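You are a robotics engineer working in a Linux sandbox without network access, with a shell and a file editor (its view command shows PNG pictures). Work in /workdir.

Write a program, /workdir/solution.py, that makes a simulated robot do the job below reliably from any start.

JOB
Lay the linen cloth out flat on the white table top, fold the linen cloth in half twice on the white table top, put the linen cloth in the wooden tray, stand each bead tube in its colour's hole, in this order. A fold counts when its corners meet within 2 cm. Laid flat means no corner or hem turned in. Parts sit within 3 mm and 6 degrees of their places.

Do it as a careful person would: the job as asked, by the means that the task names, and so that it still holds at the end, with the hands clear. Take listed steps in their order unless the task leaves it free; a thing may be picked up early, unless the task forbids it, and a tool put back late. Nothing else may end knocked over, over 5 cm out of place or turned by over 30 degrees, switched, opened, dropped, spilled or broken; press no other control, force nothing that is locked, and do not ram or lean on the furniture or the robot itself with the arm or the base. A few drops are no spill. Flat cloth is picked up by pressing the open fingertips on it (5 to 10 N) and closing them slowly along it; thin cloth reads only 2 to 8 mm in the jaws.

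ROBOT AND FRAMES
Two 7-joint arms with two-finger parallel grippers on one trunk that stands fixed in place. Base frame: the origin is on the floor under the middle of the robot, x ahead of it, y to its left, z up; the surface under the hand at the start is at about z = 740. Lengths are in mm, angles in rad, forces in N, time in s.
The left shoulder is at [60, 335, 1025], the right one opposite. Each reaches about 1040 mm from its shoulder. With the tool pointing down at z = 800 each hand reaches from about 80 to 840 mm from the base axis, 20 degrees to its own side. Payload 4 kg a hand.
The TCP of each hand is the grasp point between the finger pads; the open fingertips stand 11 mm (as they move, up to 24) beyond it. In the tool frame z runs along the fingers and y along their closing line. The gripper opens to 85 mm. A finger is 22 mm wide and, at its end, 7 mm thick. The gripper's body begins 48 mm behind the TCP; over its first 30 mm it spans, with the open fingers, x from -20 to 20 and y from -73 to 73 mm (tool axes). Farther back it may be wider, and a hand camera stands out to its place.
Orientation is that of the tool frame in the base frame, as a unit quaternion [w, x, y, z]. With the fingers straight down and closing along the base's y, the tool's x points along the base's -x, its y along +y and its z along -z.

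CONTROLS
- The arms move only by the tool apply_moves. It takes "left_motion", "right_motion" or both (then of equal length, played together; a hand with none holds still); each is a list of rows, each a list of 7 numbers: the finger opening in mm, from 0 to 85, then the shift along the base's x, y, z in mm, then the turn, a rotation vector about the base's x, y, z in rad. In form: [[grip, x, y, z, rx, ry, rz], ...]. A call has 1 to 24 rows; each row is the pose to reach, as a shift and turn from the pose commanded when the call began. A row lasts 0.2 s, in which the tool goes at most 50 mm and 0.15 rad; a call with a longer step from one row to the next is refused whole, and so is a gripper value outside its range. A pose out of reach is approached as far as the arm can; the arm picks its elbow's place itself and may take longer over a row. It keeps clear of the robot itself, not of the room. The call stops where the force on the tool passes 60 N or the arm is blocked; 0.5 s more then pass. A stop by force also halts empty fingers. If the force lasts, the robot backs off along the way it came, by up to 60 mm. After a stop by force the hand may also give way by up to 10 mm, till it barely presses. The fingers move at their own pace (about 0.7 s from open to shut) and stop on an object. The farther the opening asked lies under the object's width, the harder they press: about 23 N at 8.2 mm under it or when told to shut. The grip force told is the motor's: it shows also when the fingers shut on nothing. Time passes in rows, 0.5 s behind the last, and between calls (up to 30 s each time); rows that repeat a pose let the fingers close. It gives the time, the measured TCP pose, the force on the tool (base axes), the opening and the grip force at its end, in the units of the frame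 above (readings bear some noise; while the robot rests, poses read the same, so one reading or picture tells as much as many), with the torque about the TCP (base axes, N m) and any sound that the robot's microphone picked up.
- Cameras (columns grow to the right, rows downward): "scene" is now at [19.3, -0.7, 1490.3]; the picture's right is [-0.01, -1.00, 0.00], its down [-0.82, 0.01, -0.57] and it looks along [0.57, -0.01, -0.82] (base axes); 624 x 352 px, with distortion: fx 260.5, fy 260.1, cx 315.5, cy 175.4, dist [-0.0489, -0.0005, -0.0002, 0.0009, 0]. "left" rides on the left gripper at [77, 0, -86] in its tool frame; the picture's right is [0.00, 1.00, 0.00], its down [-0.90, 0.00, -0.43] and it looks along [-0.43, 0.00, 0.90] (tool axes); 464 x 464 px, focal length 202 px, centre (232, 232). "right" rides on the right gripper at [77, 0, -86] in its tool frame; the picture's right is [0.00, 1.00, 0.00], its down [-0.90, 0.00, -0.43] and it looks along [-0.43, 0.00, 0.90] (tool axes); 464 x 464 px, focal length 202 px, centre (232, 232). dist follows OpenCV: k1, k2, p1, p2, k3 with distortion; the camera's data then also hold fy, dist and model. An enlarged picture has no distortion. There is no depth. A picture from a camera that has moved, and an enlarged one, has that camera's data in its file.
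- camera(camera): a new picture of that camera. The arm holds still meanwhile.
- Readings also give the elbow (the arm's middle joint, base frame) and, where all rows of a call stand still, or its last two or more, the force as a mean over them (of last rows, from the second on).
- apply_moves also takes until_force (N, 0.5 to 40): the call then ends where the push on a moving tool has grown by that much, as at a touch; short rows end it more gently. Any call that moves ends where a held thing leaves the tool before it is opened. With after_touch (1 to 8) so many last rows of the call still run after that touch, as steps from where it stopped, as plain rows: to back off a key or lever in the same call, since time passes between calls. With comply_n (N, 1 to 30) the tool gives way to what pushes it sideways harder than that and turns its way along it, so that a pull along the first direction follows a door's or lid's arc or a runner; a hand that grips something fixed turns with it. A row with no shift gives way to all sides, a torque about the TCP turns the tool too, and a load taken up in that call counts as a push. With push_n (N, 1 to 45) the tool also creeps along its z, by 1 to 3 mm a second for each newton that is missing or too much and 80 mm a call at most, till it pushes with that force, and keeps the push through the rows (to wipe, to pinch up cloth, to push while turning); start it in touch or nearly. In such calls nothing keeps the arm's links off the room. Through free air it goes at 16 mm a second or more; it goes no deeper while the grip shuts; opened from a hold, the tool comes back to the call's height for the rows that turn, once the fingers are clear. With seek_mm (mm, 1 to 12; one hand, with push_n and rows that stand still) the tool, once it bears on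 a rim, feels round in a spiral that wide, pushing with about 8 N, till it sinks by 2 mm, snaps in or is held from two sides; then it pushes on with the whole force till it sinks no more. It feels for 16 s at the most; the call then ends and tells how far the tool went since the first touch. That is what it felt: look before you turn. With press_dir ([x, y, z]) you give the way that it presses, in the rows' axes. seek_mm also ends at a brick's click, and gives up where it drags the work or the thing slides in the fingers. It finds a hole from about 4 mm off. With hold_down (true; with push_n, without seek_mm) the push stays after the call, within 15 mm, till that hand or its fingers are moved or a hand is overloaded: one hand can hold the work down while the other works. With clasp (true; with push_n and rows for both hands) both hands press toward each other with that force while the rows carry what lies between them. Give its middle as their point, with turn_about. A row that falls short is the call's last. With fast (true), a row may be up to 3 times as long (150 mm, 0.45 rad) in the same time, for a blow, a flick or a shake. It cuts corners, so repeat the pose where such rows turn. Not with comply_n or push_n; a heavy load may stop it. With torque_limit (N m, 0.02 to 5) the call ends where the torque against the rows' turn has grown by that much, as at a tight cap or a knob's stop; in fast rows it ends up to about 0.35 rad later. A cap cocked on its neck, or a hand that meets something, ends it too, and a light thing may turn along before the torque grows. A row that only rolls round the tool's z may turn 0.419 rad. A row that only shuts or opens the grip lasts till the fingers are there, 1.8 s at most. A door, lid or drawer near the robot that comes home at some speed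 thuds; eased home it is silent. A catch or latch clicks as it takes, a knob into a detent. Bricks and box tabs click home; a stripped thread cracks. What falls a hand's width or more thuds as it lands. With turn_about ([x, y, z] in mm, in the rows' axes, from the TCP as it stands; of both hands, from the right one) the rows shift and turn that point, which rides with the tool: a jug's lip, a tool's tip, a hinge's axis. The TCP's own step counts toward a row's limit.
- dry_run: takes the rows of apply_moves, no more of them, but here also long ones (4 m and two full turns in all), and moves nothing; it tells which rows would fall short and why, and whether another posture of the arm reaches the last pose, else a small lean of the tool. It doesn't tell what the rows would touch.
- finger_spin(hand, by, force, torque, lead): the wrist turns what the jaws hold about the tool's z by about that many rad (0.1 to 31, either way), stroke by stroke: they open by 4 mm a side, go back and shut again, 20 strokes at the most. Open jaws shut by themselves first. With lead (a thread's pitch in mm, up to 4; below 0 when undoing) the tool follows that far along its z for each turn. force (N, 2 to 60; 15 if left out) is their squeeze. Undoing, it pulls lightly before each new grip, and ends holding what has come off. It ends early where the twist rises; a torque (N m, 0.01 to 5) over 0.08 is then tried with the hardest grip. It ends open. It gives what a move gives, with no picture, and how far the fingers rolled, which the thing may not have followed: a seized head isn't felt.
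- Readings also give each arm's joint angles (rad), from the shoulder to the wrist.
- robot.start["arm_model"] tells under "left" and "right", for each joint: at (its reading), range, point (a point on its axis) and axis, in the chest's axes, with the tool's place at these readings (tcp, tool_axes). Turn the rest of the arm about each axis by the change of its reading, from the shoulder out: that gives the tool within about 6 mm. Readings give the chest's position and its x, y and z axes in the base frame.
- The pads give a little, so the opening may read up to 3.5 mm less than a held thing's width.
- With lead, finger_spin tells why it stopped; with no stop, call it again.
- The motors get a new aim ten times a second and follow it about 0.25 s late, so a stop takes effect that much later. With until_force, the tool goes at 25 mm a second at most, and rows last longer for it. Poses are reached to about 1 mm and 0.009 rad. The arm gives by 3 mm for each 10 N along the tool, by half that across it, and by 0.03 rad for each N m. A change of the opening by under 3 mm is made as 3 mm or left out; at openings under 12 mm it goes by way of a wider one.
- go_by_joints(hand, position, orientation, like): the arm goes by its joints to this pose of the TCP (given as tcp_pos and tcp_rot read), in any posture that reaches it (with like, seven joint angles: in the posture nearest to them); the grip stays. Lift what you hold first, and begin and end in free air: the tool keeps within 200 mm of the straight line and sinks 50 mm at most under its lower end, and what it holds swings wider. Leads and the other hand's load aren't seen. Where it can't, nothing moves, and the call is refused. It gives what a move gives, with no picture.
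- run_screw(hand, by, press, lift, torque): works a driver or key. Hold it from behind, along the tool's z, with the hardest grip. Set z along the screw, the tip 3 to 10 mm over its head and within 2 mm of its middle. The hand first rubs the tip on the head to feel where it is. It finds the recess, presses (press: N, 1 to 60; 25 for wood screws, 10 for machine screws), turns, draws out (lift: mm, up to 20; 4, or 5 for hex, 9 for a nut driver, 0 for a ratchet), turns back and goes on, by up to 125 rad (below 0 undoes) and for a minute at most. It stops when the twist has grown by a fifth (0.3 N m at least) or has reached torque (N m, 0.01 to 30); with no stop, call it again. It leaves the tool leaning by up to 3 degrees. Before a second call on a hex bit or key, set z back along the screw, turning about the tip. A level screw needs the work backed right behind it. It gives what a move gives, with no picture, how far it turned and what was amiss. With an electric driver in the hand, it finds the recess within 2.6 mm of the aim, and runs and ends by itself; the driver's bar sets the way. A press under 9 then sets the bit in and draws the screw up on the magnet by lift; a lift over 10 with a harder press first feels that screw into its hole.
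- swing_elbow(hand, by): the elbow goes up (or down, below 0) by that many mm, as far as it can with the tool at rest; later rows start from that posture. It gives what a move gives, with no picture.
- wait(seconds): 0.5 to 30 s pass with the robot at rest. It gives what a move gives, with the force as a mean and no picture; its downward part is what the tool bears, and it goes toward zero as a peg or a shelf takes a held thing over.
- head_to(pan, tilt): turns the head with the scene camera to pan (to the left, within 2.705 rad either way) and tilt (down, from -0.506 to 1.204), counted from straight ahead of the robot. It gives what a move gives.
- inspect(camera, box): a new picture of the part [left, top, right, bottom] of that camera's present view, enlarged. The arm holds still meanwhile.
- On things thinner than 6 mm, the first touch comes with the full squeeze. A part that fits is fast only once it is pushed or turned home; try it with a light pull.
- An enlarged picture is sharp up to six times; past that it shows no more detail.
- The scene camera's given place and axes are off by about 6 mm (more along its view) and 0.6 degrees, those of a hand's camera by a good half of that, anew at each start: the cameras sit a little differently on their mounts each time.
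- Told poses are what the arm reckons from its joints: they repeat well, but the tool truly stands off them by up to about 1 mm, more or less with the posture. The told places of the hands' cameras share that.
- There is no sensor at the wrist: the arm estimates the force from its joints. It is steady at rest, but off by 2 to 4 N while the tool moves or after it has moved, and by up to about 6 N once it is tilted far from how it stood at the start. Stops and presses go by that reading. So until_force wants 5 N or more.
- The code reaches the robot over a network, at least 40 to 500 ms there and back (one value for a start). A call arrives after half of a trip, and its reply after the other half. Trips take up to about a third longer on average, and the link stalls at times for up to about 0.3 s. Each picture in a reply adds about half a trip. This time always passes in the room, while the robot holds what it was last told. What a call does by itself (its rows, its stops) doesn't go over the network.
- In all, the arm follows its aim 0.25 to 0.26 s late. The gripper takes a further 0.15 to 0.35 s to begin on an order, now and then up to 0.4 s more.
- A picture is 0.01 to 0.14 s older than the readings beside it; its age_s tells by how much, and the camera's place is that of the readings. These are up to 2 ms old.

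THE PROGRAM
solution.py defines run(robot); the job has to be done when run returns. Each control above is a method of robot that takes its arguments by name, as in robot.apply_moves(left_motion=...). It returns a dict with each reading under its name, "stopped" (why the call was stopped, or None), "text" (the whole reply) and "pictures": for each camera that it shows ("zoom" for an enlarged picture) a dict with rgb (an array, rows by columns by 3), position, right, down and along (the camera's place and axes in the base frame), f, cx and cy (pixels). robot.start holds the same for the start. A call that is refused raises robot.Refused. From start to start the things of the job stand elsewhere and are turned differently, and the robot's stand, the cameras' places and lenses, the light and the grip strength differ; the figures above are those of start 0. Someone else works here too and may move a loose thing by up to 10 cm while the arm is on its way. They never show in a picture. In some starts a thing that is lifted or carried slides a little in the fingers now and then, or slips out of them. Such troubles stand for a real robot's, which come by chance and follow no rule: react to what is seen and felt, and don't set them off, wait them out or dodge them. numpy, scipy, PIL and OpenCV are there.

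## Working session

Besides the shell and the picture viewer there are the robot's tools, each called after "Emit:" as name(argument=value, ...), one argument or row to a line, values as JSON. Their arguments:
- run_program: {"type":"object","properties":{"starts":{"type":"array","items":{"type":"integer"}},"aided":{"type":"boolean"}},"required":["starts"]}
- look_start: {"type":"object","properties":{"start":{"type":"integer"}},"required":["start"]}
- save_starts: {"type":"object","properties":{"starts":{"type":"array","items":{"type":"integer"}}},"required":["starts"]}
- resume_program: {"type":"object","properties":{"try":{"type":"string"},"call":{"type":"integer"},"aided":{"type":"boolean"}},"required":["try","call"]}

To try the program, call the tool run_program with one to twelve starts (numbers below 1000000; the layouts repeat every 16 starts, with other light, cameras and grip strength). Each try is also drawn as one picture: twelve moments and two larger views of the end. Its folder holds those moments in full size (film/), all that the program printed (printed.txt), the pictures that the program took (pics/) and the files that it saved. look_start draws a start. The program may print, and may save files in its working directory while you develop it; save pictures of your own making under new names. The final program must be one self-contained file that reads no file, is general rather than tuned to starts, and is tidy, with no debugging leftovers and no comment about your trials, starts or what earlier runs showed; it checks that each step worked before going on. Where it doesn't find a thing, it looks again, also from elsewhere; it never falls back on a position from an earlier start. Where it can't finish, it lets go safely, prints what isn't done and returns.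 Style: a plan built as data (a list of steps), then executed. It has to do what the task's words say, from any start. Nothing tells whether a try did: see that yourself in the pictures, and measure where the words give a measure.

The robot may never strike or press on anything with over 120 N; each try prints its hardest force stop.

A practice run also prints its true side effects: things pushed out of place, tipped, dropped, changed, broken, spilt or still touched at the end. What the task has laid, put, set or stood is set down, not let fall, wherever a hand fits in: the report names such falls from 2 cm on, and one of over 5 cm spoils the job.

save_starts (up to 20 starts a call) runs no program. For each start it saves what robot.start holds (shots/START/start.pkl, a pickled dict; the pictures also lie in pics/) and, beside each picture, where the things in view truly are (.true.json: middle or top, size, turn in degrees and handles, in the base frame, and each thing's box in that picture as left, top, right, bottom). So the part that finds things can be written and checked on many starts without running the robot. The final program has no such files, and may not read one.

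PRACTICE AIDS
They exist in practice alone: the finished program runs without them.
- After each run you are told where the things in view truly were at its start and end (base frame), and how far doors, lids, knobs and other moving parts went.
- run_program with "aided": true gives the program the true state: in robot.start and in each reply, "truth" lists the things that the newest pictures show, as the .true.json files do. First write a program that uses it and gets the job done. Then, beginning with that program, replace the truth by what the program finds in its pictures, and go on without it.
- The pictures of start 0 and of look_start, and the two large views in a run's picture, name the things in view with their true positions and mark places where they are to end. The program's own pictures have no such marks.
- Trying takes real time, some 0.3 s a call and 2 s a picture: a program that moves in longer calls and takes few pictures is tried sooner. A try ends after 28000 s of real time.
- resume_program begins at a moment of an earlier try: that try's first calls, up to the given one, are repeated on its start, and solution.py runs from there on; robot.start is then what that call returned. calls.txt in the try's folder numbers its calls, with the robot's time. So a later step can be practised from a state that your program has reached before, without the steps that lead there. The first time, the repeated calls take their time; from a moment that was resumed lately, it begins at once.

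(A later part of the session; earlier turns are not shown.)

```bash
cd /workdir; cat src/d_things* src/e_outline*
```

```text
# ---------------------------------------------------------------- finding the table, the tray and the tubes

def find_table(view):
    """The bright rectangle of the table's size whose edges stand out best."""
    step, half = 4., 700.
    middle = np.array([650., 0.])
    image, places = view.from_above(middle, half, TABLE_Z, step)
    seen = view.shows(at_height(places, TABLE_Z))
    light = np.where(seen, np.minimum(image.min(2), 1.1), np.nan).astype(np.float32)
    wide, deep = (int(round(size / step / 2)) for size in TABLE_SIZE)
    centre = (half / step, half / step)
    best = (0., None)
    for degrees in np.arange(-89, 90, 1.):
        spun = cv2.warpAffine(light, cv2.getRotationMatrix2D(centre, -degrees, 1), light.shape, borderValue=np.nan)
        score = 0
        for axis, offset, window in ((0, deep, (2 * wide, 1)), (1, wide, (1, 2 * deep))):
            rise = np.clip(np.nan_to_num(np.roll(spun, -1, axis) - np.roll(spun, 1, axis)), -.15, .15)
            rise, slack = cv2.blur(rise, window), np.ones((3, 3), np.uint8)
            score = score + np.roll(cv2.dilate(rise, slack), offset, axis) + np.roll(cv2.dilate(-rise, slack), -offset, axis)
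        score = cv2.GaussianBlur(score * cv2.blur(np.nan_to_num(spun), (2 * wide, 2 * deep)), (0, 0), 1)
        if score.max() > best[0]:
            depth, leftward = np.array(np.unravel_index(score.argmax(), score.shape)) * step - half
            back = heading(np.radians(degrees))
            corner = middle + (depth - TABLE_SIZE[1] / 2) * back + (leftward + TABLE_SIZE[0] / 2) * left_of(back)
            best = (score.max(), Table(corner, back))
    return best[1] if best[0] > .2 else None


def refine_table(view, table):
    """The table again, from a near view of its front and left edges."""
    lines = []
    offsets = np.arange(-30, 30, .5)
    for along, inward in ((table.right, table.back), (table.back, table.right)):
        feet = table.corner + np.arange(35, 420, 4)[:, None] * along
        points = feet[:, None] + offsets[:, None] * inward
        light = view.sample(at_height(points, TABLE_Z)).min(2)
        rise = gaussian_filter1d(light, 2, axis=1, order=1)
        edge = rise.argmax(1)
        good = view.shows(at_height(points, TABLE_Z)).all(1) & (rise.max(1) > .03) & (light[:, -8:].min(1) > .6)
        if good.sum() < 20:
            return table
        lines.append(fit_line(points[np.arange(len(feet)), edge][good]))
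    back = unit(left_of(lines[0][1]) + lines[1][1])
    if abs(lines[0][1] @ lines[1][1]) > .04 or back @ table.back < .995:
        return table
    return Table(meeting((lines[0][0], -left_of(back)), (lines[1][0], back)), back)


def find_rings(view, middle, half):
    """The middle of each coloured ring of the rack that shows well."""
    image, places = view.from_above(middle, half, RACK_Z)
    inner, outer = RING_RADII
    radius = np.hypot(*np.mgrid[-24:25, -24:25])
    band, beside = (radius > inner) & (radius < outer), (radius < inner - 1) | (radius > outer + 1) & (radius < outer + 4)
    pattern = (band / band.sum() - beside / beside.sum()).astype(np.float32)
    rings = {}
    for colour, hue in HUES.items():
        match = cv2.filter2D(tint(image, hue), -1, pattern)
        if match.max() < .07:
            continue
        guess = places[np.unravel_index(match.argmax(), match.shape)]
        rim = rim_points(view, guess, RACK_Z, (outer - 3.5, outer + 3.5), hue, np.linspace(0, 2 * np.pi, 72, endpoint=False))
        if len(rim) >= 30:
            centre, size, share = fit_circle(rim, guess, outer)
            if abs(size - outer) < 1.5 and share * len(rim) >= 26:
                rings[colour] = centre
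    return rings


def find_tray(view, middle, half):
    """The tray, from the row of rings on its rack."""
    rings = find_rings(view, middle, half)
    if len(rings) < 2:
        return None
    rank, seen = np.array([rank_of(colour) for colour in rings]), np.array(list(rings.values()))
    row = unit((rank - rank.mean()) @ seen)
    rack = seen.mean(0) - rank.mean() * HOLE_PITCH * row
    if np.abs(rack + rank[:, None] * HOLE_PITCH * row - seen).max() > 4:
        return None
    return Tray(rack - HOLES_FROM_TRAY * left_of(row), left_of(row))


def find_wood(view, table):
    """The middle of the largest patch of wood on the table."""
    image, places = view.from_above(table.middle, 480, RACK_Z, 3.)
    patches = blobs(opened(tint(image, WOOD_HUE, 11) > .2, 5) & table.holds(places, -10), places)
    if not patches or len(patches[0]) * 9 < .15 * np.prod(TRAY_SIZE):
        return None
    return np.array(cv2.minAreaRect(patches[0].astype(np.float32))[0], float)


def spot_cap(view, colour, middle, half, allowed=None, z=CAP_Z):
    """Roughly where a cap of this colour is: the best round spot of its size, or None."""
    image, places = view.from_above(middle, half, z, 1.5)
    radius = np.hypot(*np.mgrid[-12:13, -12:13]) * 1.5
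    x, y = np.mgrid[-12:13, -12:13]
    away = unit(middle - view.position[:2])
    inside = radius < CAP_RADIUS - 1
    around = (radius > CAP_RADIUS + 1) & (radius < CAP_RADIUS + 6) & (x * away[0] + y * away[1] > -5)
    match = cv2.filter2D(tint(image, HUES[colour], 16), -1, (inside / inside.sum() - around / around.sum()).astype(np.float32))
    if allowed is not None:
        match = match * allowed(places)
    return places[np.unravel_index(match.argmax(), match.shape)] if match.max() > .11 else None


def measure_cap(view, colour, guess, z=CAP_Z):
    """Middle and radius of a cap's top at this height, from the part of its rim that faces away from the camera."""
    away = guess - view.position[:2]
    spread = 1.7 if norm(away) > CAP_RADIUS else np.pi
    for _ in range(2):
        rim = rim_points(view, guess, z, (CAP_RADIUS - 4.5, CAP_RADIUS + 4.5), HUES[colour],
                         bearing(away) + np.linspace(-spread, spread, 60))
        if len(rim) < 24:
            return None
        guess, radius, share = fit_circle(rim, guess, CAP_RADIUS)
    return (guess, radius) if share > .55 else None


# ---------------------------------------------------------------- finding the cloth

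@dataclass
class Corner:
    """A convex corner of the cloth's outline."""
    index: int          # of its point on the outline
    point: np.ndarray
    tip: np.ndarray     # where its two edges would meet
    inward: np.ndarray
    angle: float        # between its edges, in degrees
    legs: tuple         # how far each edge runs straight

    @property
    def blunt(self):
        return norm(self.tip - self.point)

    @property
    def likeness(self):
        """How much it looks like one of the cloth's own four corners, from 0 to 1."""
        return float(np.exp(-((self.angle - 88) / 17) ** 2 - (max(self.blunt - 3, 0) / 4) ** 2) * min(min(self.legs) / 45, 1))


class Cloth:
    """The cloth as it lies: its outline, anticlockwise with a point every mm, and the outline's corners."""

    def __init__(self, outline):
        self.outline = outline
        self.area = polygon_area(outline)
        self.middle = (outline.mean(0) + np.array(cv2.minAreaRect(outline.astype(np.float32))[0])) / 2
        before, after = outline - np.roll(outline, 10, 0), np.roll(outline, -10, 0) - outline
        bend = np.arctan2(cross(before, after), (before * after).sum(1))
        sharpest = (bend > .45) & (bend >= maximum_filter1d(bend, 25, mode="wrap"))
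        self.corners = [self.corner_at(index) for index in np.flatnonzero(sharpest)]

    def depth_of(self, p):
        """How far a point lies inside the outline; below zero outside."""
        return cv2.pointPolygonTest(self.outline.astype(np.float32), (float(p[0]), float(p[1])), True)

    def stretch(self, start, end):
        """The points of the outline from one index on to another."""
        return self.outline[(start + np.arange((end - start) % len(self.outline) + 1)) % len(self.outline)]

    def corner_at(self, index):
        lines, legs = [], []
        for way in (-1, 1):
            edge = self.outline[(index + way * np.arange(4, 300)) % len(self.outline)]
            leg = next((k for k in range(12, len(edge), 3) if np.abs(sag(edge[:k])).max() > 1.5 + .02 * k), len(edge))
            lines.append(fit_line(edge[:min(leg - 2, 36)]))
            legs.append(leg + 2)
        point, tip = self.outline[index], meeting(*lines)
        angle = np.degrees(np.arccos(np.clip(lines[0][1] @ lines[1][1], -1, 1)))
        inward = unit(lines[0][1] + lines[1][1] + .05 * left_of(lines[1][1]))
        if angle < 55:
            inward = unit(self.outline[(index + np.array([-55, 55])) % len(self.outline)].mean(0) - point)
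        return Corner(index, point, tip if norm(tip - point) < 40 else point - 40 * inward, inward, angle, tuple(legs))

    def four_corners(self):
        """The four points of the outline that span the largest quadrilateral, anticlockwise, as indices."""
        count = len(self.outline)
        box = cv2.boxPoints(cv2.minAreaRect(self.outline.astype(np.float32)))
        picks = sorted(int(np.linalg.norm(self.outline - p, axis=1).argmin()) for p in box)
        for k in list(range(4)) * 2:
            a, b = picks[k - 1], picks[(k + 1) % 4]
            picks[k] = (a + int(np.argmin(sag(self.stretch(a, b))))) % count
        return picks

    def is_open(self):
        """Whether all four of its own corners lie out, however wavy it is between them."""
        picks = self.four_corners()
        sides = np.linalg.norm(self.outline[picks] - self.outline[np.roll(picks, 1)], axis=1)
        return self.area > .72 * CLOTH_SIDE ** 2 and sides.min() > 220 and sides.max() < CLOTH_SIDE + 20 \
            and all(corner.blunt < 9 and 40 < corner.angle < 120 for corner in map(self.corner_at, picks))

    def frame(self, way):
        """Where the lines of its four sides meet, facing this way: near left, near right, far right, far left."""
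        picks = self.four_corners()
        sides = [self.stretch(picks[k], picks[(k + 1) % 4]) for k in range(4)]
        if min(map(len, sides)) < 30:
            raise Spoiled("the cloth does not show four sides")
        lines = [fit_line(side[len(side) // 12:-len(side) // 12]) for side in sides]
        near = int(np.argmax([left_of(direction) @ way for _, direction in lines]))
        return np.array([meeting(lines[(near + k - 1) % 4], lines[(near + k) % 4]) for k in range(4)])

    def flaw(self):
        """What keeps it from lying flat, or None."""
        picks = self.four_corners()
        points = self.outline[picks]
        sides = np.linalg.norm(points - np.roll(points, 1, 0), axis=1)
        if self.area < .93 * CLOTH_SIDE ** 2 or sides.min() < CLOTH_SIDE - 18:
            return "it is not spread out"
        if max(np.abs(sag(self.stretch(picks[k - 1], picks[k]))).max() for k in range(4)) > 13:
            return "a hem is turned in"
        if any(corner.blunt > 5 or not 70 < corner.angle < 106 for corner in map(self.corner_at, picks)):
            return "a corner is turned in"
        return None


def sag(points):
    """How far each point lies to the left of the chord from the first to the last."""
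    return cross(unit(points[-1] - points[0]), points - points[0])


def find_cloth(view, middle, half, table=None, z=TABLE_Z + 1):
    """The largest patch of the cloth's colour round the middle, as it shows against the table top."""
    step = 1. if half > 150 else .5
    image, places = view.from_above(middle, half, z, step)
    mask = closed(cloth_mask(image), 3)
    if table is not None:
        mask &= table.holds(places, -NEIGHBOUR_GAP)
    contours = cv2.findContours(mask, cv2.RETR_EXTERNAL, cv2.CHAIN_APPROX_NONE)[0]
    if not contours or max(map(cv2.contourArea, contours)) * step ** 2 < 1500:
        return None
    columns, rows = max(contours, key=cv2.contourArea)[:, 0].T
    points = gaussian_filter1d(places[rows, columns], 1 / step, axis=0, mode="wrap")
    if cross(points, np.roll(points, -1, 0)).sum() < 0:
        points = points[::-1]
    points = np.vstack([points, points[:1]])
    run = np.concatenate([[0], np.cumsum(np.linalg.norm(np.diff(points, axis=0), axis=1))])
    return Cloth(np.stack([np.interp(np.arange(0, run[-1]), run, column) for column in points.T], 1))
```

```bash
cd /workdir; cat src/f_arms* src/g_bench* src/h_handle*
```

```text
# ---------------------------------------------------------------- moving the arms

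@dataclass(frozen=True)
class Pose:
    """Where a hand's fingertips are, the bearing of its camera's side, and how its fingers lean from straight down."""
    hand: str
    tip: np.ndarray
    yaw: float
    lean: np.ndarray

    @property
    def axes(self):
        return turn([self.lean[1], -self.lean[0], 0]) @ turn([0, 0, self.yaw]) @ np.diag([1., -1., -1.])

    @property
    def tcp(self):
        return self.tip - TIP_BEYOND_TCP * self.axes[:, 2]

    @property
    def reach(self):
        return norm(self.tip - WRIST_BEHIND_TIP * self.axes[:, 2] - SHOULDER[self.hand])

    @property
    def twist(self):
        """The yaw, counted from the way out from the shoulder."""
        return wrap(self.yaw - outward(self.hand, self.tip))

    def at(self, p=None, z=None):
        return replace(self, tip=at_height(self.tip if p is None else p, self.tip[2] if z is None else z))

    def shifted(self, way, z=None):
        return self.at(self.tip[:2] + way, z)

    def swung(self, angle):
        """The same pose, turned about the upright through its fingertips."""
        return replace(self, yaw=self.yaw + angle, lean=turned(self.lean, angle))

    def within(self, reach=FULL_REACH):
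        """The same pose, leaning outward as far as the arm needs."""
        pose, out = self, heading(outward(self.hand, self.tip))
        while pose.reach > reach and norm(pose.lean) < 1.3:
            pose = replace(pose, lean=pose.lean + .02 * out)
        return pose

    def numbers(self):
        return np.array([*self.tip, outward(self.hand, self.tip) + self.twist, *self.lean])

    def hull(self, opening):
        """Points on the outside of the fingers, the gripper's body, the camera and the wrist."""
        boxes = ((11, opening / 2 + 7, 0), (11, opening / 2 + 14, -24), (14, opening / 2 + 24, -40),
                 (20, 73, -72), (45, 45, -160), (45, 45, -330))
        points = [(a * x, b * y, z) for x, y, z in boxes for a in (-1, 0, 1) for b in (-1, -.5, 0, .5, 1)]
        points += [(100, y, z) for y in (-25, 25) for z in (-100, -140)]
        return self.tip + np.array(points, float) @ self.axes.T

    def balls(self, opening):
        """The middles and radii of balls that cover the fingers, the gripper's body, the camera and the wrist."""
        pairs = ((opening / 2 + 4, -10, 14), (opening / 2 + 12, -45, 18), (opening / 4 + 24, -85, 30))
        balls = np.array([(0, side * y, z, radius) for y, z, radius in pairs for side in (-1, 1)] + [(78, 0, -120, 31)]
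                         + [(0, 0, z, radius) for z, radius in ((-125, 45), (-175, 48), (-225, 50), (-280, 55), (-333, 60))])
        return self.tip + balls[:, :3] @ self.axes.T, balls[:, 3]


def clearance(left, right, opening):
    (left_middles, left_radii), (right_middles, right_radii) = left.balls(opening), right.balls(opening)
    return (np.linalg.norm(left_middles[:, None] - right_middles, axis=-1) - left_radii[:, None] - right_radii).min()


def apart(poses, opening):
    """The poses of one or both hands; both lean away from each other as far as they need to stay clear."""
    for _ in range(20 if len(poses) == 2 else 0):
        if clearance(*poses, opening) > 12:
            break
        poses = [replace(pose, lean=pose.lean + .03 * unit((other.tip - pose.tip)[:2])) for pose, other in zip(poses, poses[::-1])]
    return poses


def other_hand(hand):
    return HANDS[hand == "left"]


def outward(hand, p):
    return bearing(np.asarray(p)[:2] - SHOULDER[hand][:2])


def upright(hand, p, z, yaw):
    return Pose(hand, at_height(p, z), yaw, np.zeros(2))


def level_pose(hand, p, z, yaw, least=0.):
    """The pose that leans least while both fingertips stay at one height, or None if none is in reach."""
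    way = heading(yaw) * np.sign(np.cos(yaw - outward(hand, p)))
    for lean in np.arange(least, .95, .03):
        pose = Pose(hand, at_height(p, z), yaw, lean * way)
        if max(pose.reach, pose.at(z=z + 70).reach) < FULL_REACH:
            return pose
    return None


def viewpoint(hand, target, distance, twist=0.):
    """A pose whose camera sees the target past the fingers, their tips that far from it."""
    out = outward(hand, target)
    for lean in np.arange(.12, 1.1, .03):
        pose = Pose(hand, target, out + twist, lean * heading(out))
        pose = replace(pose, tip=target - pose.axes @ [50, 0, distance])
        if pose.reach < EASY_REACH:
            break
    return pose


def park_pose(hand):
    return Pose(hand, np.array([330., SIDE[hand] * 470, 1000.]), 0., np.array([.1, 0.]))


class Arms:
    """The robot's two arms and three cameras."""

    def __init__(self, robot):
        self.robot = robot
        self.reading = robot.start
        self.opening = {hand: 85. if self.gap(hand) > 30 else 0. for hand in HANDS}
        self.mounts = {camera: np.zeros(6) for camera in (*HANDS, "scene")}
        self.head = robot.start["pictures"].get("scene")

    def call(self, control, **arguments):
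        try:
            reply = getattr(self.robot, control)(**arguments)
        except self.robot.Refused as refusal:
            raise Trouble(f"{control} was refused: {refusal}") from refusal
        if "left_tcp_pos" in reply:
            self.reading = reply
        return reply

    def gap(self, hand):
        return self.reading[hand + "_finger_gap"]

    def pose(self, hand):
        axes = Rotation.from_quat(np.roll(self.reading[hand + "_tcp_rot"], -1)).as_matrix()
        lean = unit(axes[:2, 2]) * np.arccos(np.clip(-axes[2, 2], -1, 1))
        yaw = bearing(turn([-lean[1], lean[0], 0]) @ axes[:, 0])
        return Pose(hand, self.reading[hand + "_tcp_pos"] + TIP_BEYOND_TCP * axes[:, 2], yaw, lean)

    def rows(self, motions, **options):
        """Play rows as they are; a stop that was not asked for is trouble."""
        reply = self.call("apply_moves", **as_arguments(motions), **options)
        self.opening.update({hand: float(rows[-1][0]) for hand, rows in motions.items()})
        if "left the tool" in (reply["stopped"] or ""):
            if all(self.gap(hand) > 26 for hand in motions):
                return False
            raise Slip("what was held has left the fingers")
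        if reply["stopped"] and "until_force" not in options:
            raise Trouble(f"a move was stopped: {reply['stopped']}")
        return bool(reply["stopped"])

    def way_through(self, stations, step, turn_step, opening):
        stations = [station if isinstance(station, list) else [station] for station in stations]
        way = [[self.pose(pose.hand) for pose in stations[0]]]
        for start, end in zip(way[:1] + stations, stations):
            for between in poses_between(start, end, step, turn_step):
                way += poses_between(way[-1], apart(between, opening), step + 2, turn_step + .005)
        return way

    def rows_along(self, way, opening):
        return {start.hand: [[self.opening[start.hand] if opening is None else opening,
                              *(pose.tcp - start.tcp), *turn_between(start.axes, pose.axes)] for pose in later]
                for start, *later in zip(*way)}

    def move(self, *stations, opening=None, step=45., **options):
        """Go through stations, each a pose or a list of poses, one for each moving hand. True if a touch ended it."""
        way = self.way_through(stations, step, .14, max(self.opening.values()) if opening is None else opening)
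        for first in range(0, len(way) - 1, 24):
            if self.rows(self.rows_along(way[first:first + 25], opening), **options):
                return True
        for pose in way[-1]:
            if norm(self.pose(pose.hand).tip - pose.tip) > 25:
                raise Trouble(f"the {pose.hand} hand fell short of its aim")
        return False

    def could_move(self, *stations):
        """Whether the arms would get through these stations without meeting their limits or each other."""
        motions = self.rows_along(self.way_through(stations, 500., 1.5, 60.)[:25], None)
        try:
            text = self.call("dry_run", **as_arguments(motions))["text"]
            print("dry", text[:230]) if "fall short" in text else None  #D
            return "fall short" not in text
        except Trouble:
            return False

    def way_to(self, poses, height=860.):
        """The stations of the safe way to these poses: up, across, and down."""
        here = [self.pose(pose.hand) for pose in poses]
        heights = [max(a.tip[2], b.tip[2], height) for a, b in zip(here, poses)]
        return [[pose.at(z=z).within() for pose, z in zip(ends, heights)] for ends in (here, poses)] + [list(poses)]

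    def travel(self, *poses, opening=None, height=860.):
        self.move(*self.way_to(poses, height), opening=opening)

    def park(self, *hands):
        away = [park_pose(hand) for hand in hands or HANDS if norm(self.pose(hand).tip - park_pose(hand).tip) > 20]
        if away:
            self.travel(*away)

    def reset(self, hand):
        """Park the hand with its elbow up and its wrist in the middle of its range."""
        pose = park_pose(hand)
        self.call("go_by_joints", hand=hand, position=pose.tcp.tolist(), like=ELBOW_UP,
                  orientation=np.roll(Rotation.from_matrix(pose.axes).as_quat(), 1).tolist())

    def grip(self, hands, opening):
        self.rows({hand: [[opening, 0, 0, 0, 0, 0, 0]] for hand in hands})

    def rise(self, hands, height=30.):
        self.rows({hand: [[self.opening[hand], 0, 0, height * k / 2, 0, 0, 0] for k in (1, 2)] for hand in hands})

    def view(self, camera):
        picture = self.call("camera", camera=camera)["pictures"][camera]
        if camera == "scene":
            self.head = picture
        return View(picture, camera, self.mounts[camera])

    def close_view(self, camera, points):
        """An enlarged picture of the part of the camera's view that holds these points."""
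        if camera == "scene":
            whole = View(self.head) if self.head else self.view(camera)
        else:
            pose = self.pose(camera)
            right, down, along = (pose.axes @ CAMERA_AXES).T
            whole = View({**HAND_CAMERA, "position": pose.tcp + pose.axes @ CAMERA_ON_TOOL, "right": right,
                          "down": down, "along": along, "rgb": np.empty((464, 464, 0))})
        pixels = whole.pixel(points)
        low = np.clip(pixels.min(0), 0, whole.size - 40)
        high = np.clip(pixels.max(0), low + 40, whole.size)
        reply = self.call("inspect", camera=camera, box=[int(x) for x in (*low, *high)])
        return View(reply["pictures"]["zoom"], camera, self.mounts[camera])


def as_arguments(motions):
    return {hand + "_motion": np.array(rows, float).tolist() for hand, rows in motions.items()}


def poses_between(starts, ends, step, turn_step):
    """The stations from one to the next, near enough to each other for one row each."""
    changes = [end.numbers() - start.numbers() for start, end in zip(starts, ends)]
    count = max(max((norm(d[:3]) + TIP_BEYOND_TCP * norm(d[4:])) / step, (abs(d[3]) + norm(d[4:])) / turn_step) for d in changes)
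    stations = []
    for share in np.linspace(0, 1, int(count) + 2)[1:]:
        numbers = [start.numbers() + share * d for start, d in zip(starts, changes)]
        stations.append([Pose(start.hand, n[:3], n[3], n[4:]) for start, n in zip(starts, numbers)])
    return stations


def around(p, z, radius):
    return at_height(np.asarray(p)[:2] + radius * heading(np.arange(8) * np.pi / 4).T, z)


# ---------------------------------------------------------------- keeping track of the bench

class Bench:
    """The arms, and where the things were last seen."""

    def __init__(self, robot):
        self.arms = Arms(robot)
        self.table = None
        self.tray = None
        self.tubes = {}
        self.placed = set()
        self.cloth = None           # as last seen, if nothing has touched it since
        self.to_fold = None         # the way from the cloth's open side to its last fold
        self.setbacks = Counter()

    def top_at(self, points, margin):
        """The height of what stands at or near these points, the cloth aside."""
        top = np.where(self.table.place(points)[..., 0] < margin - NEIGHBOUR_GAP, NEIGHBOUR_TOP, 0.)
        top = np.maximum(top, RACK_Z * (self.tray.distance(points) < margin) * (self.tray.inside(points) < margin))
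        for tube in self.tubes.values():
            height = CAP_Z + (HOLE_FLOOR_Z - TABLE_Z) * (self.tray.distance(tube) < 0)
            top = np.maximum(top, height * (np.linalg.norm(points[..., :2] - tube, axis=-1) < CAP_RADIUS + margin))
        return top

    def has_room(self, pose, opening, margin=6.):
        hull = pose.hull(opening)
        body = (pose.tip - hull) @ pose.axes[:, 2] > 60
        return bool(np.all(hull[:, 2] > np.maximum(self.top_at(hull, margin), body * (TABLE_Z + 6)) + 4))

    def free_width(self, depth=400.):
        """How wide the lane is: the strip along the table's left edge that the tray leaves free, to this depth."""
        across = np.arange(0., 360., 2.)
        taken = self.tray.distance(self.table.point(across[:, None, None], np.arange(0., depth, 4.)[:, None])) < 0
        return across[taken.any(1)].min(initial=360.)

    def lane(self):
        """From the table's left edge to the middle of the lane."""
        return float(np.clip(self.free_width() / 2, CLOTH_SIDE / 2 + 6, 170))

    def search(self, find):
        """Apply find to the head's view of the table and, till it finds something, to views from the hands."""
        self.arms.park()
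        found = find(self.arms.close_view("scene", np.vstack([at_height(self.table.outline(), z) for z in (700, 830)])))
        for hand, across, depth in (("right", 480, 160), ("right", 480, 420), ("left", 180, 160), ("left", 180, 420)):
            if found is not None:
                break
            self.arms.travel(viewpoint(hand, at_height(self.table.point(across, depth), TABLE_Z), 280), opening=85)
            found = find(self.arms.view(hand))
            self.arms.park(hand)
        return found

    def tray_in(self, view):
        return find_tray(view, self.table.middle, 440)

    def tube_in(self, view, colour):
        """Roughly where the tube of this colour stands on the table, its ring on the rack aside."""
        ring = view.relevel(self.tray.hole(colour), RACK_Z, CAP_Z)

        def allowed(places):
            return self.table.holds(places, -10) & (np.linalg.norm(places - ring, axis=-1) > 30) \
                & (self.tray.distance(places) > -15)
        return spot_cap(view, colour, self.table.middle, 440, allowed)

    def look_over(self):
        """Find the tray again, and such tubes as show; gives the view."""
        def find(view):
            tray = self.tray_in(view)
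            if tray is None and (wood := find_wood(view, self.table)) is not None:
                tray = find_tray(self.arms.close_view(view.camera, around(wood, RACK_Z, 170)), wood, 170)
            if tray is None:
                return None
            self.tray = tray
            seen = {colour: tray.hole(colour) if colour in self.placed else self.tube_in(view, colour) for colour in HUES}
            self.tubes = {colour: tube for colour, tube in seen.items() if tube is not None}
            return view
        view = self.search(find)
        if view is None:
            raise Trouble("the tray was not found")
        return view


def find_the_table(bench):
    arms = bench.arms
    for hand in HANDS:
        arms.reset(hand)
    for head in (None, (0., .85), (.35, .95), (-.35, .95)):
        if head:
            arms.call("head_to", pan=head[0], tilt=head[1])
        bench.table = find_table(arms.view("scene"))
        if bench.table:
            return
    raise Trouble("the white table top was not found")


def sight_rings(bench, camera):
    """The rays to the rings of the rack, in the camera's own axes, each with its view and its ring's rank."""
    view = bench.arms.close_view(camera, around(bench.tray.rack, RACK_Z, 125))
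    rings = find_rings(view, bench.tray.rack, 135)
    if len(rings) < 2:
        raise Trouble("the rings did not show")
    return [(view, rank_of(colour), (at_height(p, RACK_Z) - view.position) @ view.axes) for colour, p in rings.items()]


def ring_misses(sightings, mount, rack, row):
    """By how much the rays miss their rings, if the camera sits like this on its mount and the rack lies like this."""
    misses = []
    for view, rank, ray in sightings:
        eye, way = view.position + view.axes @ mount[:3], view.axes @ turn(mount[3:]) @ ray
        misses += list(eye[:2] + way[:2] * (RACK_Z - eye[2]) / way[2] - rack - rank * HOLE_PITCH * heading(row))
    return np.array(misses)


def calibrate_hand_camera(bench, hand):
    """Find how the hand's camera truly sits on its mount, from three views of the rack's rings."""
    arms, sightings = bench.arms, []
    arms.mounts[hand] = np.zeros(6)
    bench.look_over()
    for twist, distance in ((-1.3, 130), (0., 270), (1.3, 130)):
        arms.travel(viewpoint(hand, at_height(bench.tray.rack, RACK_Z), distance, twist), opening=85, height=0.)
        sightings += sight_rings(bench, hand)
    fit = least_squares(lambda x: np.append(ring_misses(sightings, x[:6], x[6:8], x[8]) / .3, x[:6] / HAND_MOUNT_DOUBT),
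                        [0, 0, 0, 0, 0, 0, *bench.tray.rack, bearing(-left_of(bench.tray.to_rack))], loss="soft_l1")
    if np.percentile(np.abs(fit.fun[:-6]), 75) > 3:
        raise Trouble("the views of the rings do not agree")
    arms.mounts[hand] = fit.x[:6]


def calibrate_head_camera(bench):
    """Find how the head's camera truly sits, from the rings as it and the right hand's camera see them."""
    arms = bench.arms
    arms.mounts["scene"] = np.zeros(6)
    arms.travel(viewpoint("right", at_height(bench.tray.rack, RACK_Z), 150), opening=85, height=0.)
    tray = bench.tray_in(arms.close_view("right", around(bench.tray.rack, RACK_Z, 125)))
    bench.look_over()
    if tray is None or norm(tray.rack - bench.tray.rack) > 45:
        raise Trouble("the cameras do not agree about the tray")
    sightings, row = sight_rings(bench, "scene"), bearing(-left_of(tray.to_rack))
    arms.mounts["scene"] = least_squares(lambda x: np.append(ring_misses(sightings, x, tray.rack, row), x / HEAD_MOUNT_DOUBT),
                                         np.zeros(6)).x
    bench.tray = tray


def measure_table(bench):
    """Find the table's near left corner more exactly, with the left hand's camera."""
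    arms, table = bench.arms, bench.table
    arms.park("right")
    arms.travel(viewpoint("left", at_height(table.point(130, 130), TABLE_Z), 280), opening=85)
    bench.table = refine_table(arms.view("left"), table)


# ---------------------------------------------------------------- looking at the cloth and taking hold of it

DOWN = [0, 0, -1]
WIPE_OPENING = 1.       # an opening of 0 is kept for holding cloth
CORNER_LAY = ((20, 400), (50, 350), (170, 230), (290, 110), (360, 35), (400, 12))       # depth and height of the hand


def look_at_cloth(bench):
    """The cloth, from as straight above as the left hand gets; the tray and the tubes are found again with it."""
    arms, table = bench.arms, bench.table

    def find(view):
        return find_cloth(view, table.middle, 520, table)

    cloth = find(bench.look_over()) or bench.search(find)
    for margin in (45, 110):
        if cloth is None:
            break
        middle, half = cloth.middle, min(np.linalg.norm(cloth.outline - cloth.middle, axis=1).max() + margin, 300)
        arms.travel(viewpoint("left", at_height(middle, TABLE_Z), min(1.2 * half, 280)), opening=85)
        view = arms.close_view("left", around(middle, TABLE_Z, half))
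        cloth = find_cloth(view, middle, half + 60, table)
        if cloth and np.all(view.shows(at_height(cloth.outline + (cloth.outline - cloth.middle) / 25, TABLE_Z))):
            bench.cloth = cloth
            report(bench, cloth)  #D
            return cloth
    raise Trouble("the cloth was not found")


def pinch_options(bench, hand, p, ridge, opening, slack=.8, z=TABLE_Z):
    """Poses that pinch up a ridge along about this bearing at p, with their costs, the best first."""
    options = []
    for off in np.arange(-slack, slack + .01, .1):
        for yaw in (ridge + off, ridge + off + np.pi):
            pose = level_pose(hand, p, z, yaw)
            if pose and abs(pose.twist) < 2.35 and bench.has_room(pose, opening):
                options.append((abs(off) + 1.5 * norm(pose.lean) + .1 * abs(pose.twist), pose))
    return sorted(options, key=lambda option: option[0])


def hover(pose, height=55.):
    return pose.at(z=pose.tip[2] + height)


def skim(pose, height=8.):
    """The pose with its lowest edge just above the cloth."""
    return hover(pose, height + 11 * np.sin(norm(pose.lean)))


def pinch(bench, poses, opening, force):
    """Press the open fingertips on the cloth, close them along it, and lift a little. True if all hold cloth.

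    Two hands come together by as much cloth as their inner fingers gather, so that neither pulls it from the other.
    """
    arms, hands, motions = bench.arms, [pose.hand for pose in poses], {}
    bench.cloth = None
    arms.move(*[[hover(pose) for pose in poses]] * 2, [skim(pose) for pose in poses], opening=opening)
    grips = [opening] * 4 + list(np.arange(opening - 10, 11, -10)) + [0, 0]
    for pose, other in zip(poses, poses[::-1]):
        inward = unit((other.tip - pose.tip)[:2])
        way = .55 * abs(pose.axes[:2, 1] @ inward) * inward
        motions[pose.hand] = [[grip, *((opening - grip) * way), 0, 0, 0, 0] for grip in grips]
    arms.rows(motions, push_n=force, press_dir=DOWN)
    arms.rise(hands)
    print("pinched", [(hand, arms.gap(hand)) for hand in hands])  #D
    return all(holds_cloth(arms, hand) for hand in hands)


def holds_cloth(arms, hand):
    return arms.opening[hand] == 0 and arms.gap(hand) > 1.


def release(arms, poses, opening):
    """Open the fingers just above the table and lift them clear."""
    arms.move(*[[hover(pose, abs(pose.axes[2, 1]) * opening / 2) for pose in poses]] * 4, opening=opening)
    arms.rise([pose.hand for pose in poses], 40)


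def press_open(arms, ways, opening):
    """Open the fingers while they press on the cloth, so that they spread their ridge; then slide each hand its way."""
    grips = [0, 0, 0, 0, *np.linspace(14, opening, int(opening / 11)), opening, opening]
    shares = np.linspace(0, 1, int(max(map(norm, ways.values())) / 7) + 1)[1:]
    rows = [(grip, 0.) for grip in grips] + [(opening, share) for share in shares]
    arms.rows({hand: [[grip, *(share * way), -grip ** 2 / 650, 0, 0, 0] for grip, share in rows] for hand, way in ways.items()},
              push_n=6, press_dir=DOWN)
    arms.rise(ways, 50)


def wipe(bench, *stations, step=6.):
    """Press the shut fingers on the cloth at the first station and draw it along through the others."""
    arms, hands = bench.arms, [pose.hand for pose in stations[0]]
    bench.cloth = None
    if len(hands) == 1:
        arms.park(other_hand(hands[0]))
    arms.move(*arms.way_to([hover(pose) for pose in stations[0]], 820.), [skim(pose, 3.) for pose in stations[0]], opening=WIPE_OPENING)
    way = [stations[0]] * 4
    for station in stations[1:]:
        way += poses_between(way[-1], station, step, .14)
    for first in range(0, len(way) - 1, 24):
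        arms.rows(arms.rows_along(way[first:first + 25], None), push_n=4, press_dir=DOWN)
    arms.rise(hands, 50)


def stroke(bench, p, way, z=TABLE_Z):
    """Smooth the cloth with one hand's shut fingers, from p along a way."""
    options = [(cost + (hand == "right"), pose) for hand in HANDS
               for cost, pose in pinch_options(bench, hand, p, bearing(way) + np.pi / 2, 0, 1.5, z)
               if bench.has_room(pose.shifted(way), 0, 3.) and pose.shifted(way).reach < FULL_REACH + 10]
    if options:
        pose = min(options, key=lambda option: option[0])[1]
        print("  stroke", pose.hand, bench.table.place(p), round(norm(way)))  #D
        wipe(bench, [pose], [pose.shifted(way)])


def lay_by_one_hand(bench, hand, yaw=None):
    """Hang the cloth from one hand and lay it down along the lane, so that its lowest corner comes free."""
    arms, now = bench.arms, bench.arms.pose(hand)
    places = [(bench.table.point(bench.lane(), depth), TABLE_Z + height) for depth, height in CORNER_LAY]
    yaw = outward(hand, places[-1][0]) + np.clip(now.twist, -2, 2) if yaw is None else yaw
    stations = [upright(hand, p, z, yaw).within(700) for p, z in places]
    arms.move(now.at(z=stations[0].tip[2]).within(), stations[0], stations[0], step=40)
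    arms.move(*stations[1:], step=28)
    release(arms, stations[-1:], 46)


def set_cloth_down(bench):
    """Lay whatever cloth the hands may still hold on the lane; even shut jaws that read empty can hold some."""
    arms, table = bench.arms, bench.table
    poses = [arms.pose(hand) for hand in HANDS if arms.opening[hand] == 0]
    if not poses:
        return
    middle = np.mean([pose.tip for pose in poses], 0)
    holders = [pose.hand for pose in poses if holds_cloth(arms, pose.hand)]
    if middle[2] < TABLE_Z + 60 and table.holds(middle, 10):
        release(arms, poses, 46)
    elif len(holders) == 1 or len(poses) == 1:
        hand = (holders or [poses[0].hand])[0]
        arms.grip([other_hand(hand)], 46)
        arms.park(other_hand(hand))
        lay_by_one_hand(bench, hand)
    else:
        low = [pose.shifted(table.point(bench.lane(), 280) - middle[:2], TABLE_Z + 25).within() for pose in poses]
        arms.move([pose.at(z=max(middle[2], TABLE_Z + 100)).within() for pose in poses], low, step=30)
        release(arms, low, 46)
```

```bash
cd /workdir; cat src/i_flat*
```

```text
# ---------------------------------------------------------------- laying the cloth flat

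CORNER_DEPTH, CORNER_OPENING = 34., 46.
HEM_SPAN = CLOTH_SIDE - 68.
AWAY, TOWARD = 1, -1
HEM_LAY = {AWAY: ((-45, 290), (-45, 140), (25, 90), (130, 55), (280, 30)),       # depth and height of the hands
           TOWARD: ((390, 285), (320, 245), (195, 135), (110, 60), (58, 30))}
FLAT_ROUNDS = 24


@dataclass
class Hold:
    """A corner of the outline, the pose that pinches it, and the hand's yaw when the corner is laid down."""
    corner: Corner
    pose: Pose
    final_yaw: float


def pinch_place(table, corner):
    """Where to pinch a corner: a little way in, or farther if it hangs over the table's edge."""
    depth = np.clip(17 / np.sin(np.radians(corner.angle / 2) + .01), CORNER_DEPTH - min(corner.blunt, 8), 60)
    places = (corner.point + (depth + more) * corner.inward for more in range(0, 61, 10))
    return next((p for p in places if table.holds(p, 14)), None)


def hold_options(bench, hand, corner, final_place, final_inward):
    options = []
    p = pinch_place(bench.table, corner)
    for cost, pose in () if p is None else pinch_options(bench, hand, p, bearing(corner.inward), CORNER_OPENING):
        final = upright(hand, final_place, TABLE_Z + 10, pose.yaw + bearing(final_inward) - bearing(corner.inward)).within()
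        if abs(final.twist) < 2.4 and bench.has_room(final, CORNER_OPENING):
            options.append((cost + .1 * abs(final.twist - pose.twist), Hold(corner, pose, final.yaw)))
    return options[:16:2]


def peering(pose):
    """The pose from which the hand's camera sees the place of this pinch."""
    return replace(pose, tip=pose.tip - pose.axes @ [12, 0, 100])


def lay_place(bench, depth, across=0.):
    return bench.table.point(bench.lane() + across, depth)


def trust(corner, hints):
    """How likely a corner is one of the cloth's own, by its looks and by what was let go or missed near it."""
    near = [weight for p, weight in hints if norm(corner.point - p) < 50]
    return max([corner.likeness, *near]) + min([0., *near])


def hem_worth(cloth, first, second, hints):
    """How likely two corners end one hem; the two that were laid last are worth less."""
    length = norm(second.point - first.point)
    crooked = np.abs(sag(cloth.stretch(first.index, second.index))).max()
    trusts = trust(first, hints), trust(second, hints)
    hem = np.exp(-((length - CLOTH_SIDE + 8) / 28) ** 2 - (crooked / 35) ** 2) * max(trusts)
    across = min(trusts) * (length > CLOTH_SIDE + 12)
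    again = all(any(norm(corner.point - p) < 50 and weight > 0 for p, weight in hints) for corner in (first, second))
    return sum(trusts) + 1.2 * hem - 1.2 * across - 1.1 * again + min(length, 260) / 260 - crooked / 150


def choose_pair(bench, cloth, hints):
    """The two corners that most likely end a hem and that the hands can take, with the way to lay them."""
    table, choices = bench.table, []
    pairs = [(hem_worth(cloth, first, second, hints), first, second) for first in cloth.corners for second in cloth.corners
             if 135 < norm(second.point - first.point) < 335]
    for worth, first, second in sorted(pairs, key=lambda pair: -pair[0])[:10]:
        for way, corners in ((AWAY, (second, first)), (TOWARD, (first, second))):
            swing = abs(wrap(bearing(way * table.back) - bearing(-left_of(second.point - first.point))))
            if swing > 2.1 or worth < .6:
                continue
            lefts, rights = (hold_options(bench, hand, corner, lay_place(bench, HEM_LAY[way][-1][0], -SIDE[hand] * HEM_SPAN / 2),
                                          SIDE[hand] * table.right - way * table.back) for hand, corner in zip(HANDS, corners))
            options = sorted(((a + b, [left, right]) for a, left in lefts for b, right in rights), key=lambda option: option[0])
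            for cost, holds in options:
                if clearance(holds[0].pose, holds[1].pose, 60) > 25:
                    choices.append((worth - .15 * swing - .15 * cost - .05 * (way < 0), holds, way))
                    break
    for value, holds, way in sorted(choices, key=lambda choice: -choice[0])[:4]:
        if value > .6 and bench.arms.could_move(*bench.arms.way_to([peering(hold.pose) for hold in holds]), [skim(hold.pose) for hold in holds]):
            return holds, way
    return None


def choose_corner(bench, cloth, hints):
    """The outlying corner that is most likely one of the cloth's own and that a hand can take."""
    best = (-np.inf, None)
    for corner in cloth.corners + [cloth.corner_at(index) for index in cloth.four_corners()]:
        worth = trust(corner, hints) + .3 * np.exp(-corner.blunt / 4) + norm(corner.point - cloth.middle) / 150
        for hand in HANDS:
            for cost, hold in hold_options(bench, hand, corner, lay_place(bench, CORNER_LAY[-1][0]), -bench.table.back):
                value = worth - .2 * cost - .1 * (hand == "right")
                if value > best[0]:
                    best = (value, hold)
    return best[1]


def take_corners(bench, holds):
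    """Look at each corner closely and pinch it."""
    arms, poses = bench.arms, []
    if len(holds) == 1:
        arms.park(other_hand(holds[0].pose.hand))
    arms.travel(*(peering(hold.pose) for hold in holds), opening=60)
    for hold in holds:
        pose, corner = hold.pose, hold.corner
        near = find_cloth(arms.close_view(pose.hand, around(corner.point, TABLE_Z, 90)), corner.point, 110)
        again = min(near.corners, key=lambda other: norm(other.point - corner.point), default=None) if near else None
        p = pinch_place(bench.table, again) if again and norm(again.point - corner.point) < 25 else None
        if p is not None and bench.has_room(pose.at(p), CORNER_OPENING, 4.):
            pose = pose.at(p)
        if near is None or near.depth_of(pose.tip) < -6:
            raise Slip("the corner is not where it was")
        poses.append(pose)
    if not pinch(bench, poses, CORNER_OPENING, 10):
        raise Slip("the pinch came up empty")


def lay_by_hem(bench, holds, way):
    """Hang the cloth from both hands with the hem between them taut, and lay it down along the lane."""
    arms = bench.arms

    def hands_at(depth, height, span):
        return [upright(hand, lay_place(bench, depth, -SIDE[hand] * span / 2), TABLE_Z + height, hold.final_yaw).within(700)
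                for hand, hold in zip(HANDS, holds)]

    left, right = map(arms.pose, HANDS)
    span, middle, along = norm(left.tip - right.tip), (left.tip + right.tip)[:2] / 2, unit((left.tip - right.tip)[:2])
    slack = max(min(span, HEM_SPAN) - 30, min(span, 150))
    arms.move([pose.at(middle + SIDE[pose.hand] * along * min(span, slack + 15) / 2, TABLE_Z + 210).within() for pose in (left, right)],
              hands_at(*HEM_LAY[way][0], max(slack, 150)), step=40)
    arms.move(hands_at(*HEM_LAY[way][0], HEM_SPAN), step=8, until_force=5)
    span = norm(arms.pose("left").tip - arms.pose("right").tip)
    print("span", round(span), [arms.gap(hand) for hand in HANDS])  #D
    stations = [hands_at(depth, height, span) for depth, height in HEM_LAY[way][1:]]
    arms.move(*stations, step=25)
    landed = hands_at(HEM_LAY[way][-1][0], 0, span - 18)
    arms.move([skim(pose, 4.) for pose in landed], step=14)
    press_open(arms, {pose.hand: outward_slide(bench, pose, way) for pose in landed}, CORNER_OPENING + 4)


def outward_slide(bench, pose, way):
    """The slide that draws a laid corner on and out, as far out as there is room."""
    slides = [20 * way * bench.table.back - out * SIDE[pose.hand] * bench.table.right for out in (20, 15, 10, 5, 0)]
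    return next((slide for slide in slides if bench.has_room(pose.shifted(slide), CORNER_OPENING + 4, 3.)), slides[-1])


def shake_out(bench, cloth):
    """Pinch up a little of the top layer well inside the outline, and lay the cloth down anew from there."""
    options = []
    for p in cloth.middle + 22 * (np.mgrid[-5:6, -5:6].reshape(2, -1).T):
        depth = cloth.depth_of(p)
        if depth > 20 and bench.table.holds(p, 25):
            z = TRAY_FLOOR_Z + 4 if bench.tray.inside(p) > 0 else TABLE_Z + 1
            options += [(cost - min(depth, 40) / 20 - norm(p - cloth.middle) / 150, pose) for hand in HANDS
                        for cost, pose in pinch_options(bench, hand, p, outward(hand, p), 50, 0., z)]
    if not options:
        raise Trouble("no part of the cloth is in reach")
    pose = min(options, key=lambda option: option[0])[1]
    print("  ACT shake", pose.hand, bench.table.place(pose.tip))  #D
    bench.arms.park(other_hand(pose.hand))
    bench.arms.travel(hover(pose), opening=36)
    if pinch(bench, [pose], 36, 8) or pinch(bench, [pose], 50, 11):
        lay_by_one_hand(bench, pose.hand)
    else:
        release(bench.arms, [hover(pose, 12)], 46)


def spread_once(bench, cloth, hints, hands):
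    """One lay: by two corners, by one, or from inside, as far as they offer. Gives the hints for the next."""
    arms = bench.arms
    pair = choose_pair(bench, cloth, hints) if hands > 1 else None
    holds = pair[0] if pair else [choose_corner(bench, cloth, hints) if hands else None]
    try:
        if holds[0] is None:
            shake_out(bench, cloth)
            return []
        report(bench, cloth, holds, pair and pair[1])  #D
        take_corners(bench, holds)
        if pair:
            lay_by_hem(bench, *pair)
        else:
            lay_by_one_hand(bench, holds[0].pose.hand, holds[0].final_yaw)
    except Trouble as trouble:
        print("TROUBLE", trouble)  #D
        missed = [(hold.corner.point, -.4) for hold in holds if hold and not holds_cloth(arms, hold.pose.hand)]
        recover(bench)
        return hints + missed
    return [(arms.pose(hold.pose.hand).tip[:2], .85 * trust(hold.corner, hints)) for hold in holds]


def square_for(bench, corners):
    """Where four corners belong: on the nearest square of the cloth's size that fits on the lane."""
    places = bench.table.place(corners)
    middle = places.mean(0)
    spokes = np.arctan2(*(places - middle).T[::-1]) - np.pi / 4
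    skew = np.angle(np.exp(4j * spokes).sum()) / 4
    spokes = np.round((spokes - skew) / (np.pi / 2)) * np.pi / 2 + np.pi / 4
    width = bench.free_width(middle[1] + 160)
    skew = np.clip(skew, *np.array([-1, 1]) * np.clip((width - 16) / CLOTH_SIDE - 1, 0, .15))
    half = CLOTH_SIDE / 2 * (np.cos(skew) + abs(np.sin(skew)))
    middle = np.maximum(np.minimum(middle, (width - half - 8, 215)), (half + 7, half + 12))
    return bench.table.point(*(middle + CLOTH_SIDE / np.sqrt(2) * heading(spokes + skew).T).T[..., None])


def smooth(bench, cloth):
    """Draw each corner of the open cloth out to its place. False if that is too far."""
    corners = [cloth.corner_at(index) for index in cloth.four_corners()]
    points = np.array([corner.point for corner in corners])
    square = square_for(bench, points)
    if np.linalg.norm(square - points, axis=1).max() > 75:
        return False
    strokes = []
    for corner, aim in zip(corners, square):
        out, way = unit(aim - square.mean(0)), aim - corner.point
        if way @ out > 3 or way @ out > -4 and (corner.angle < 80 or corner.blunt > 4):
            strokes.append((way @ out, corner.point + 24 * corner.inward, way + (5 + max(abs(cross(way, out)) / 2 - way @ out, 0)) * out))
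    for _, p, way in sorted(strokes, key=lambda item: -item[0]):
        stroke(bench, p, way)
    return bool(strokes)


def lies_on_lane(bench, cloth):
    return np.all(bench.table.holds(cloth.outline, -3)) and bench.tray.distance(cloth.outline).min() > -3


def lay_flat(bench):
    hints, best, idle, before = [], 0., 0, 0.
    for _ in range(FLAT_ROUNDS):
        cloth = look_at_cloth(bench)
        if clear_lane(bench):
            cloth = look_at_cloth(bench)
        if cloth.flaw() is None and lies_on_lane(bench, cloth) and first_ridge(bench, cloth):
            return
        share = cloth.area / CLOTH_SIDE ** 2
        if (share > before + .015 or cloth.flaw() is None) and cloth.is_open() and smooth(bench, cloth):
            before = share
            continue
        idle, best, before = 0 if share > min(best + .06, .66) else idle + 1, max(best, share), 0.
        hands = 2 if idle < 2 else 1 if idle == 2 else 0
        hints = spread_once(bench, cloth, hints, hands)
        if not hands:
            best = 0.
    raise Trouble("the cloth does not lie flat")
```

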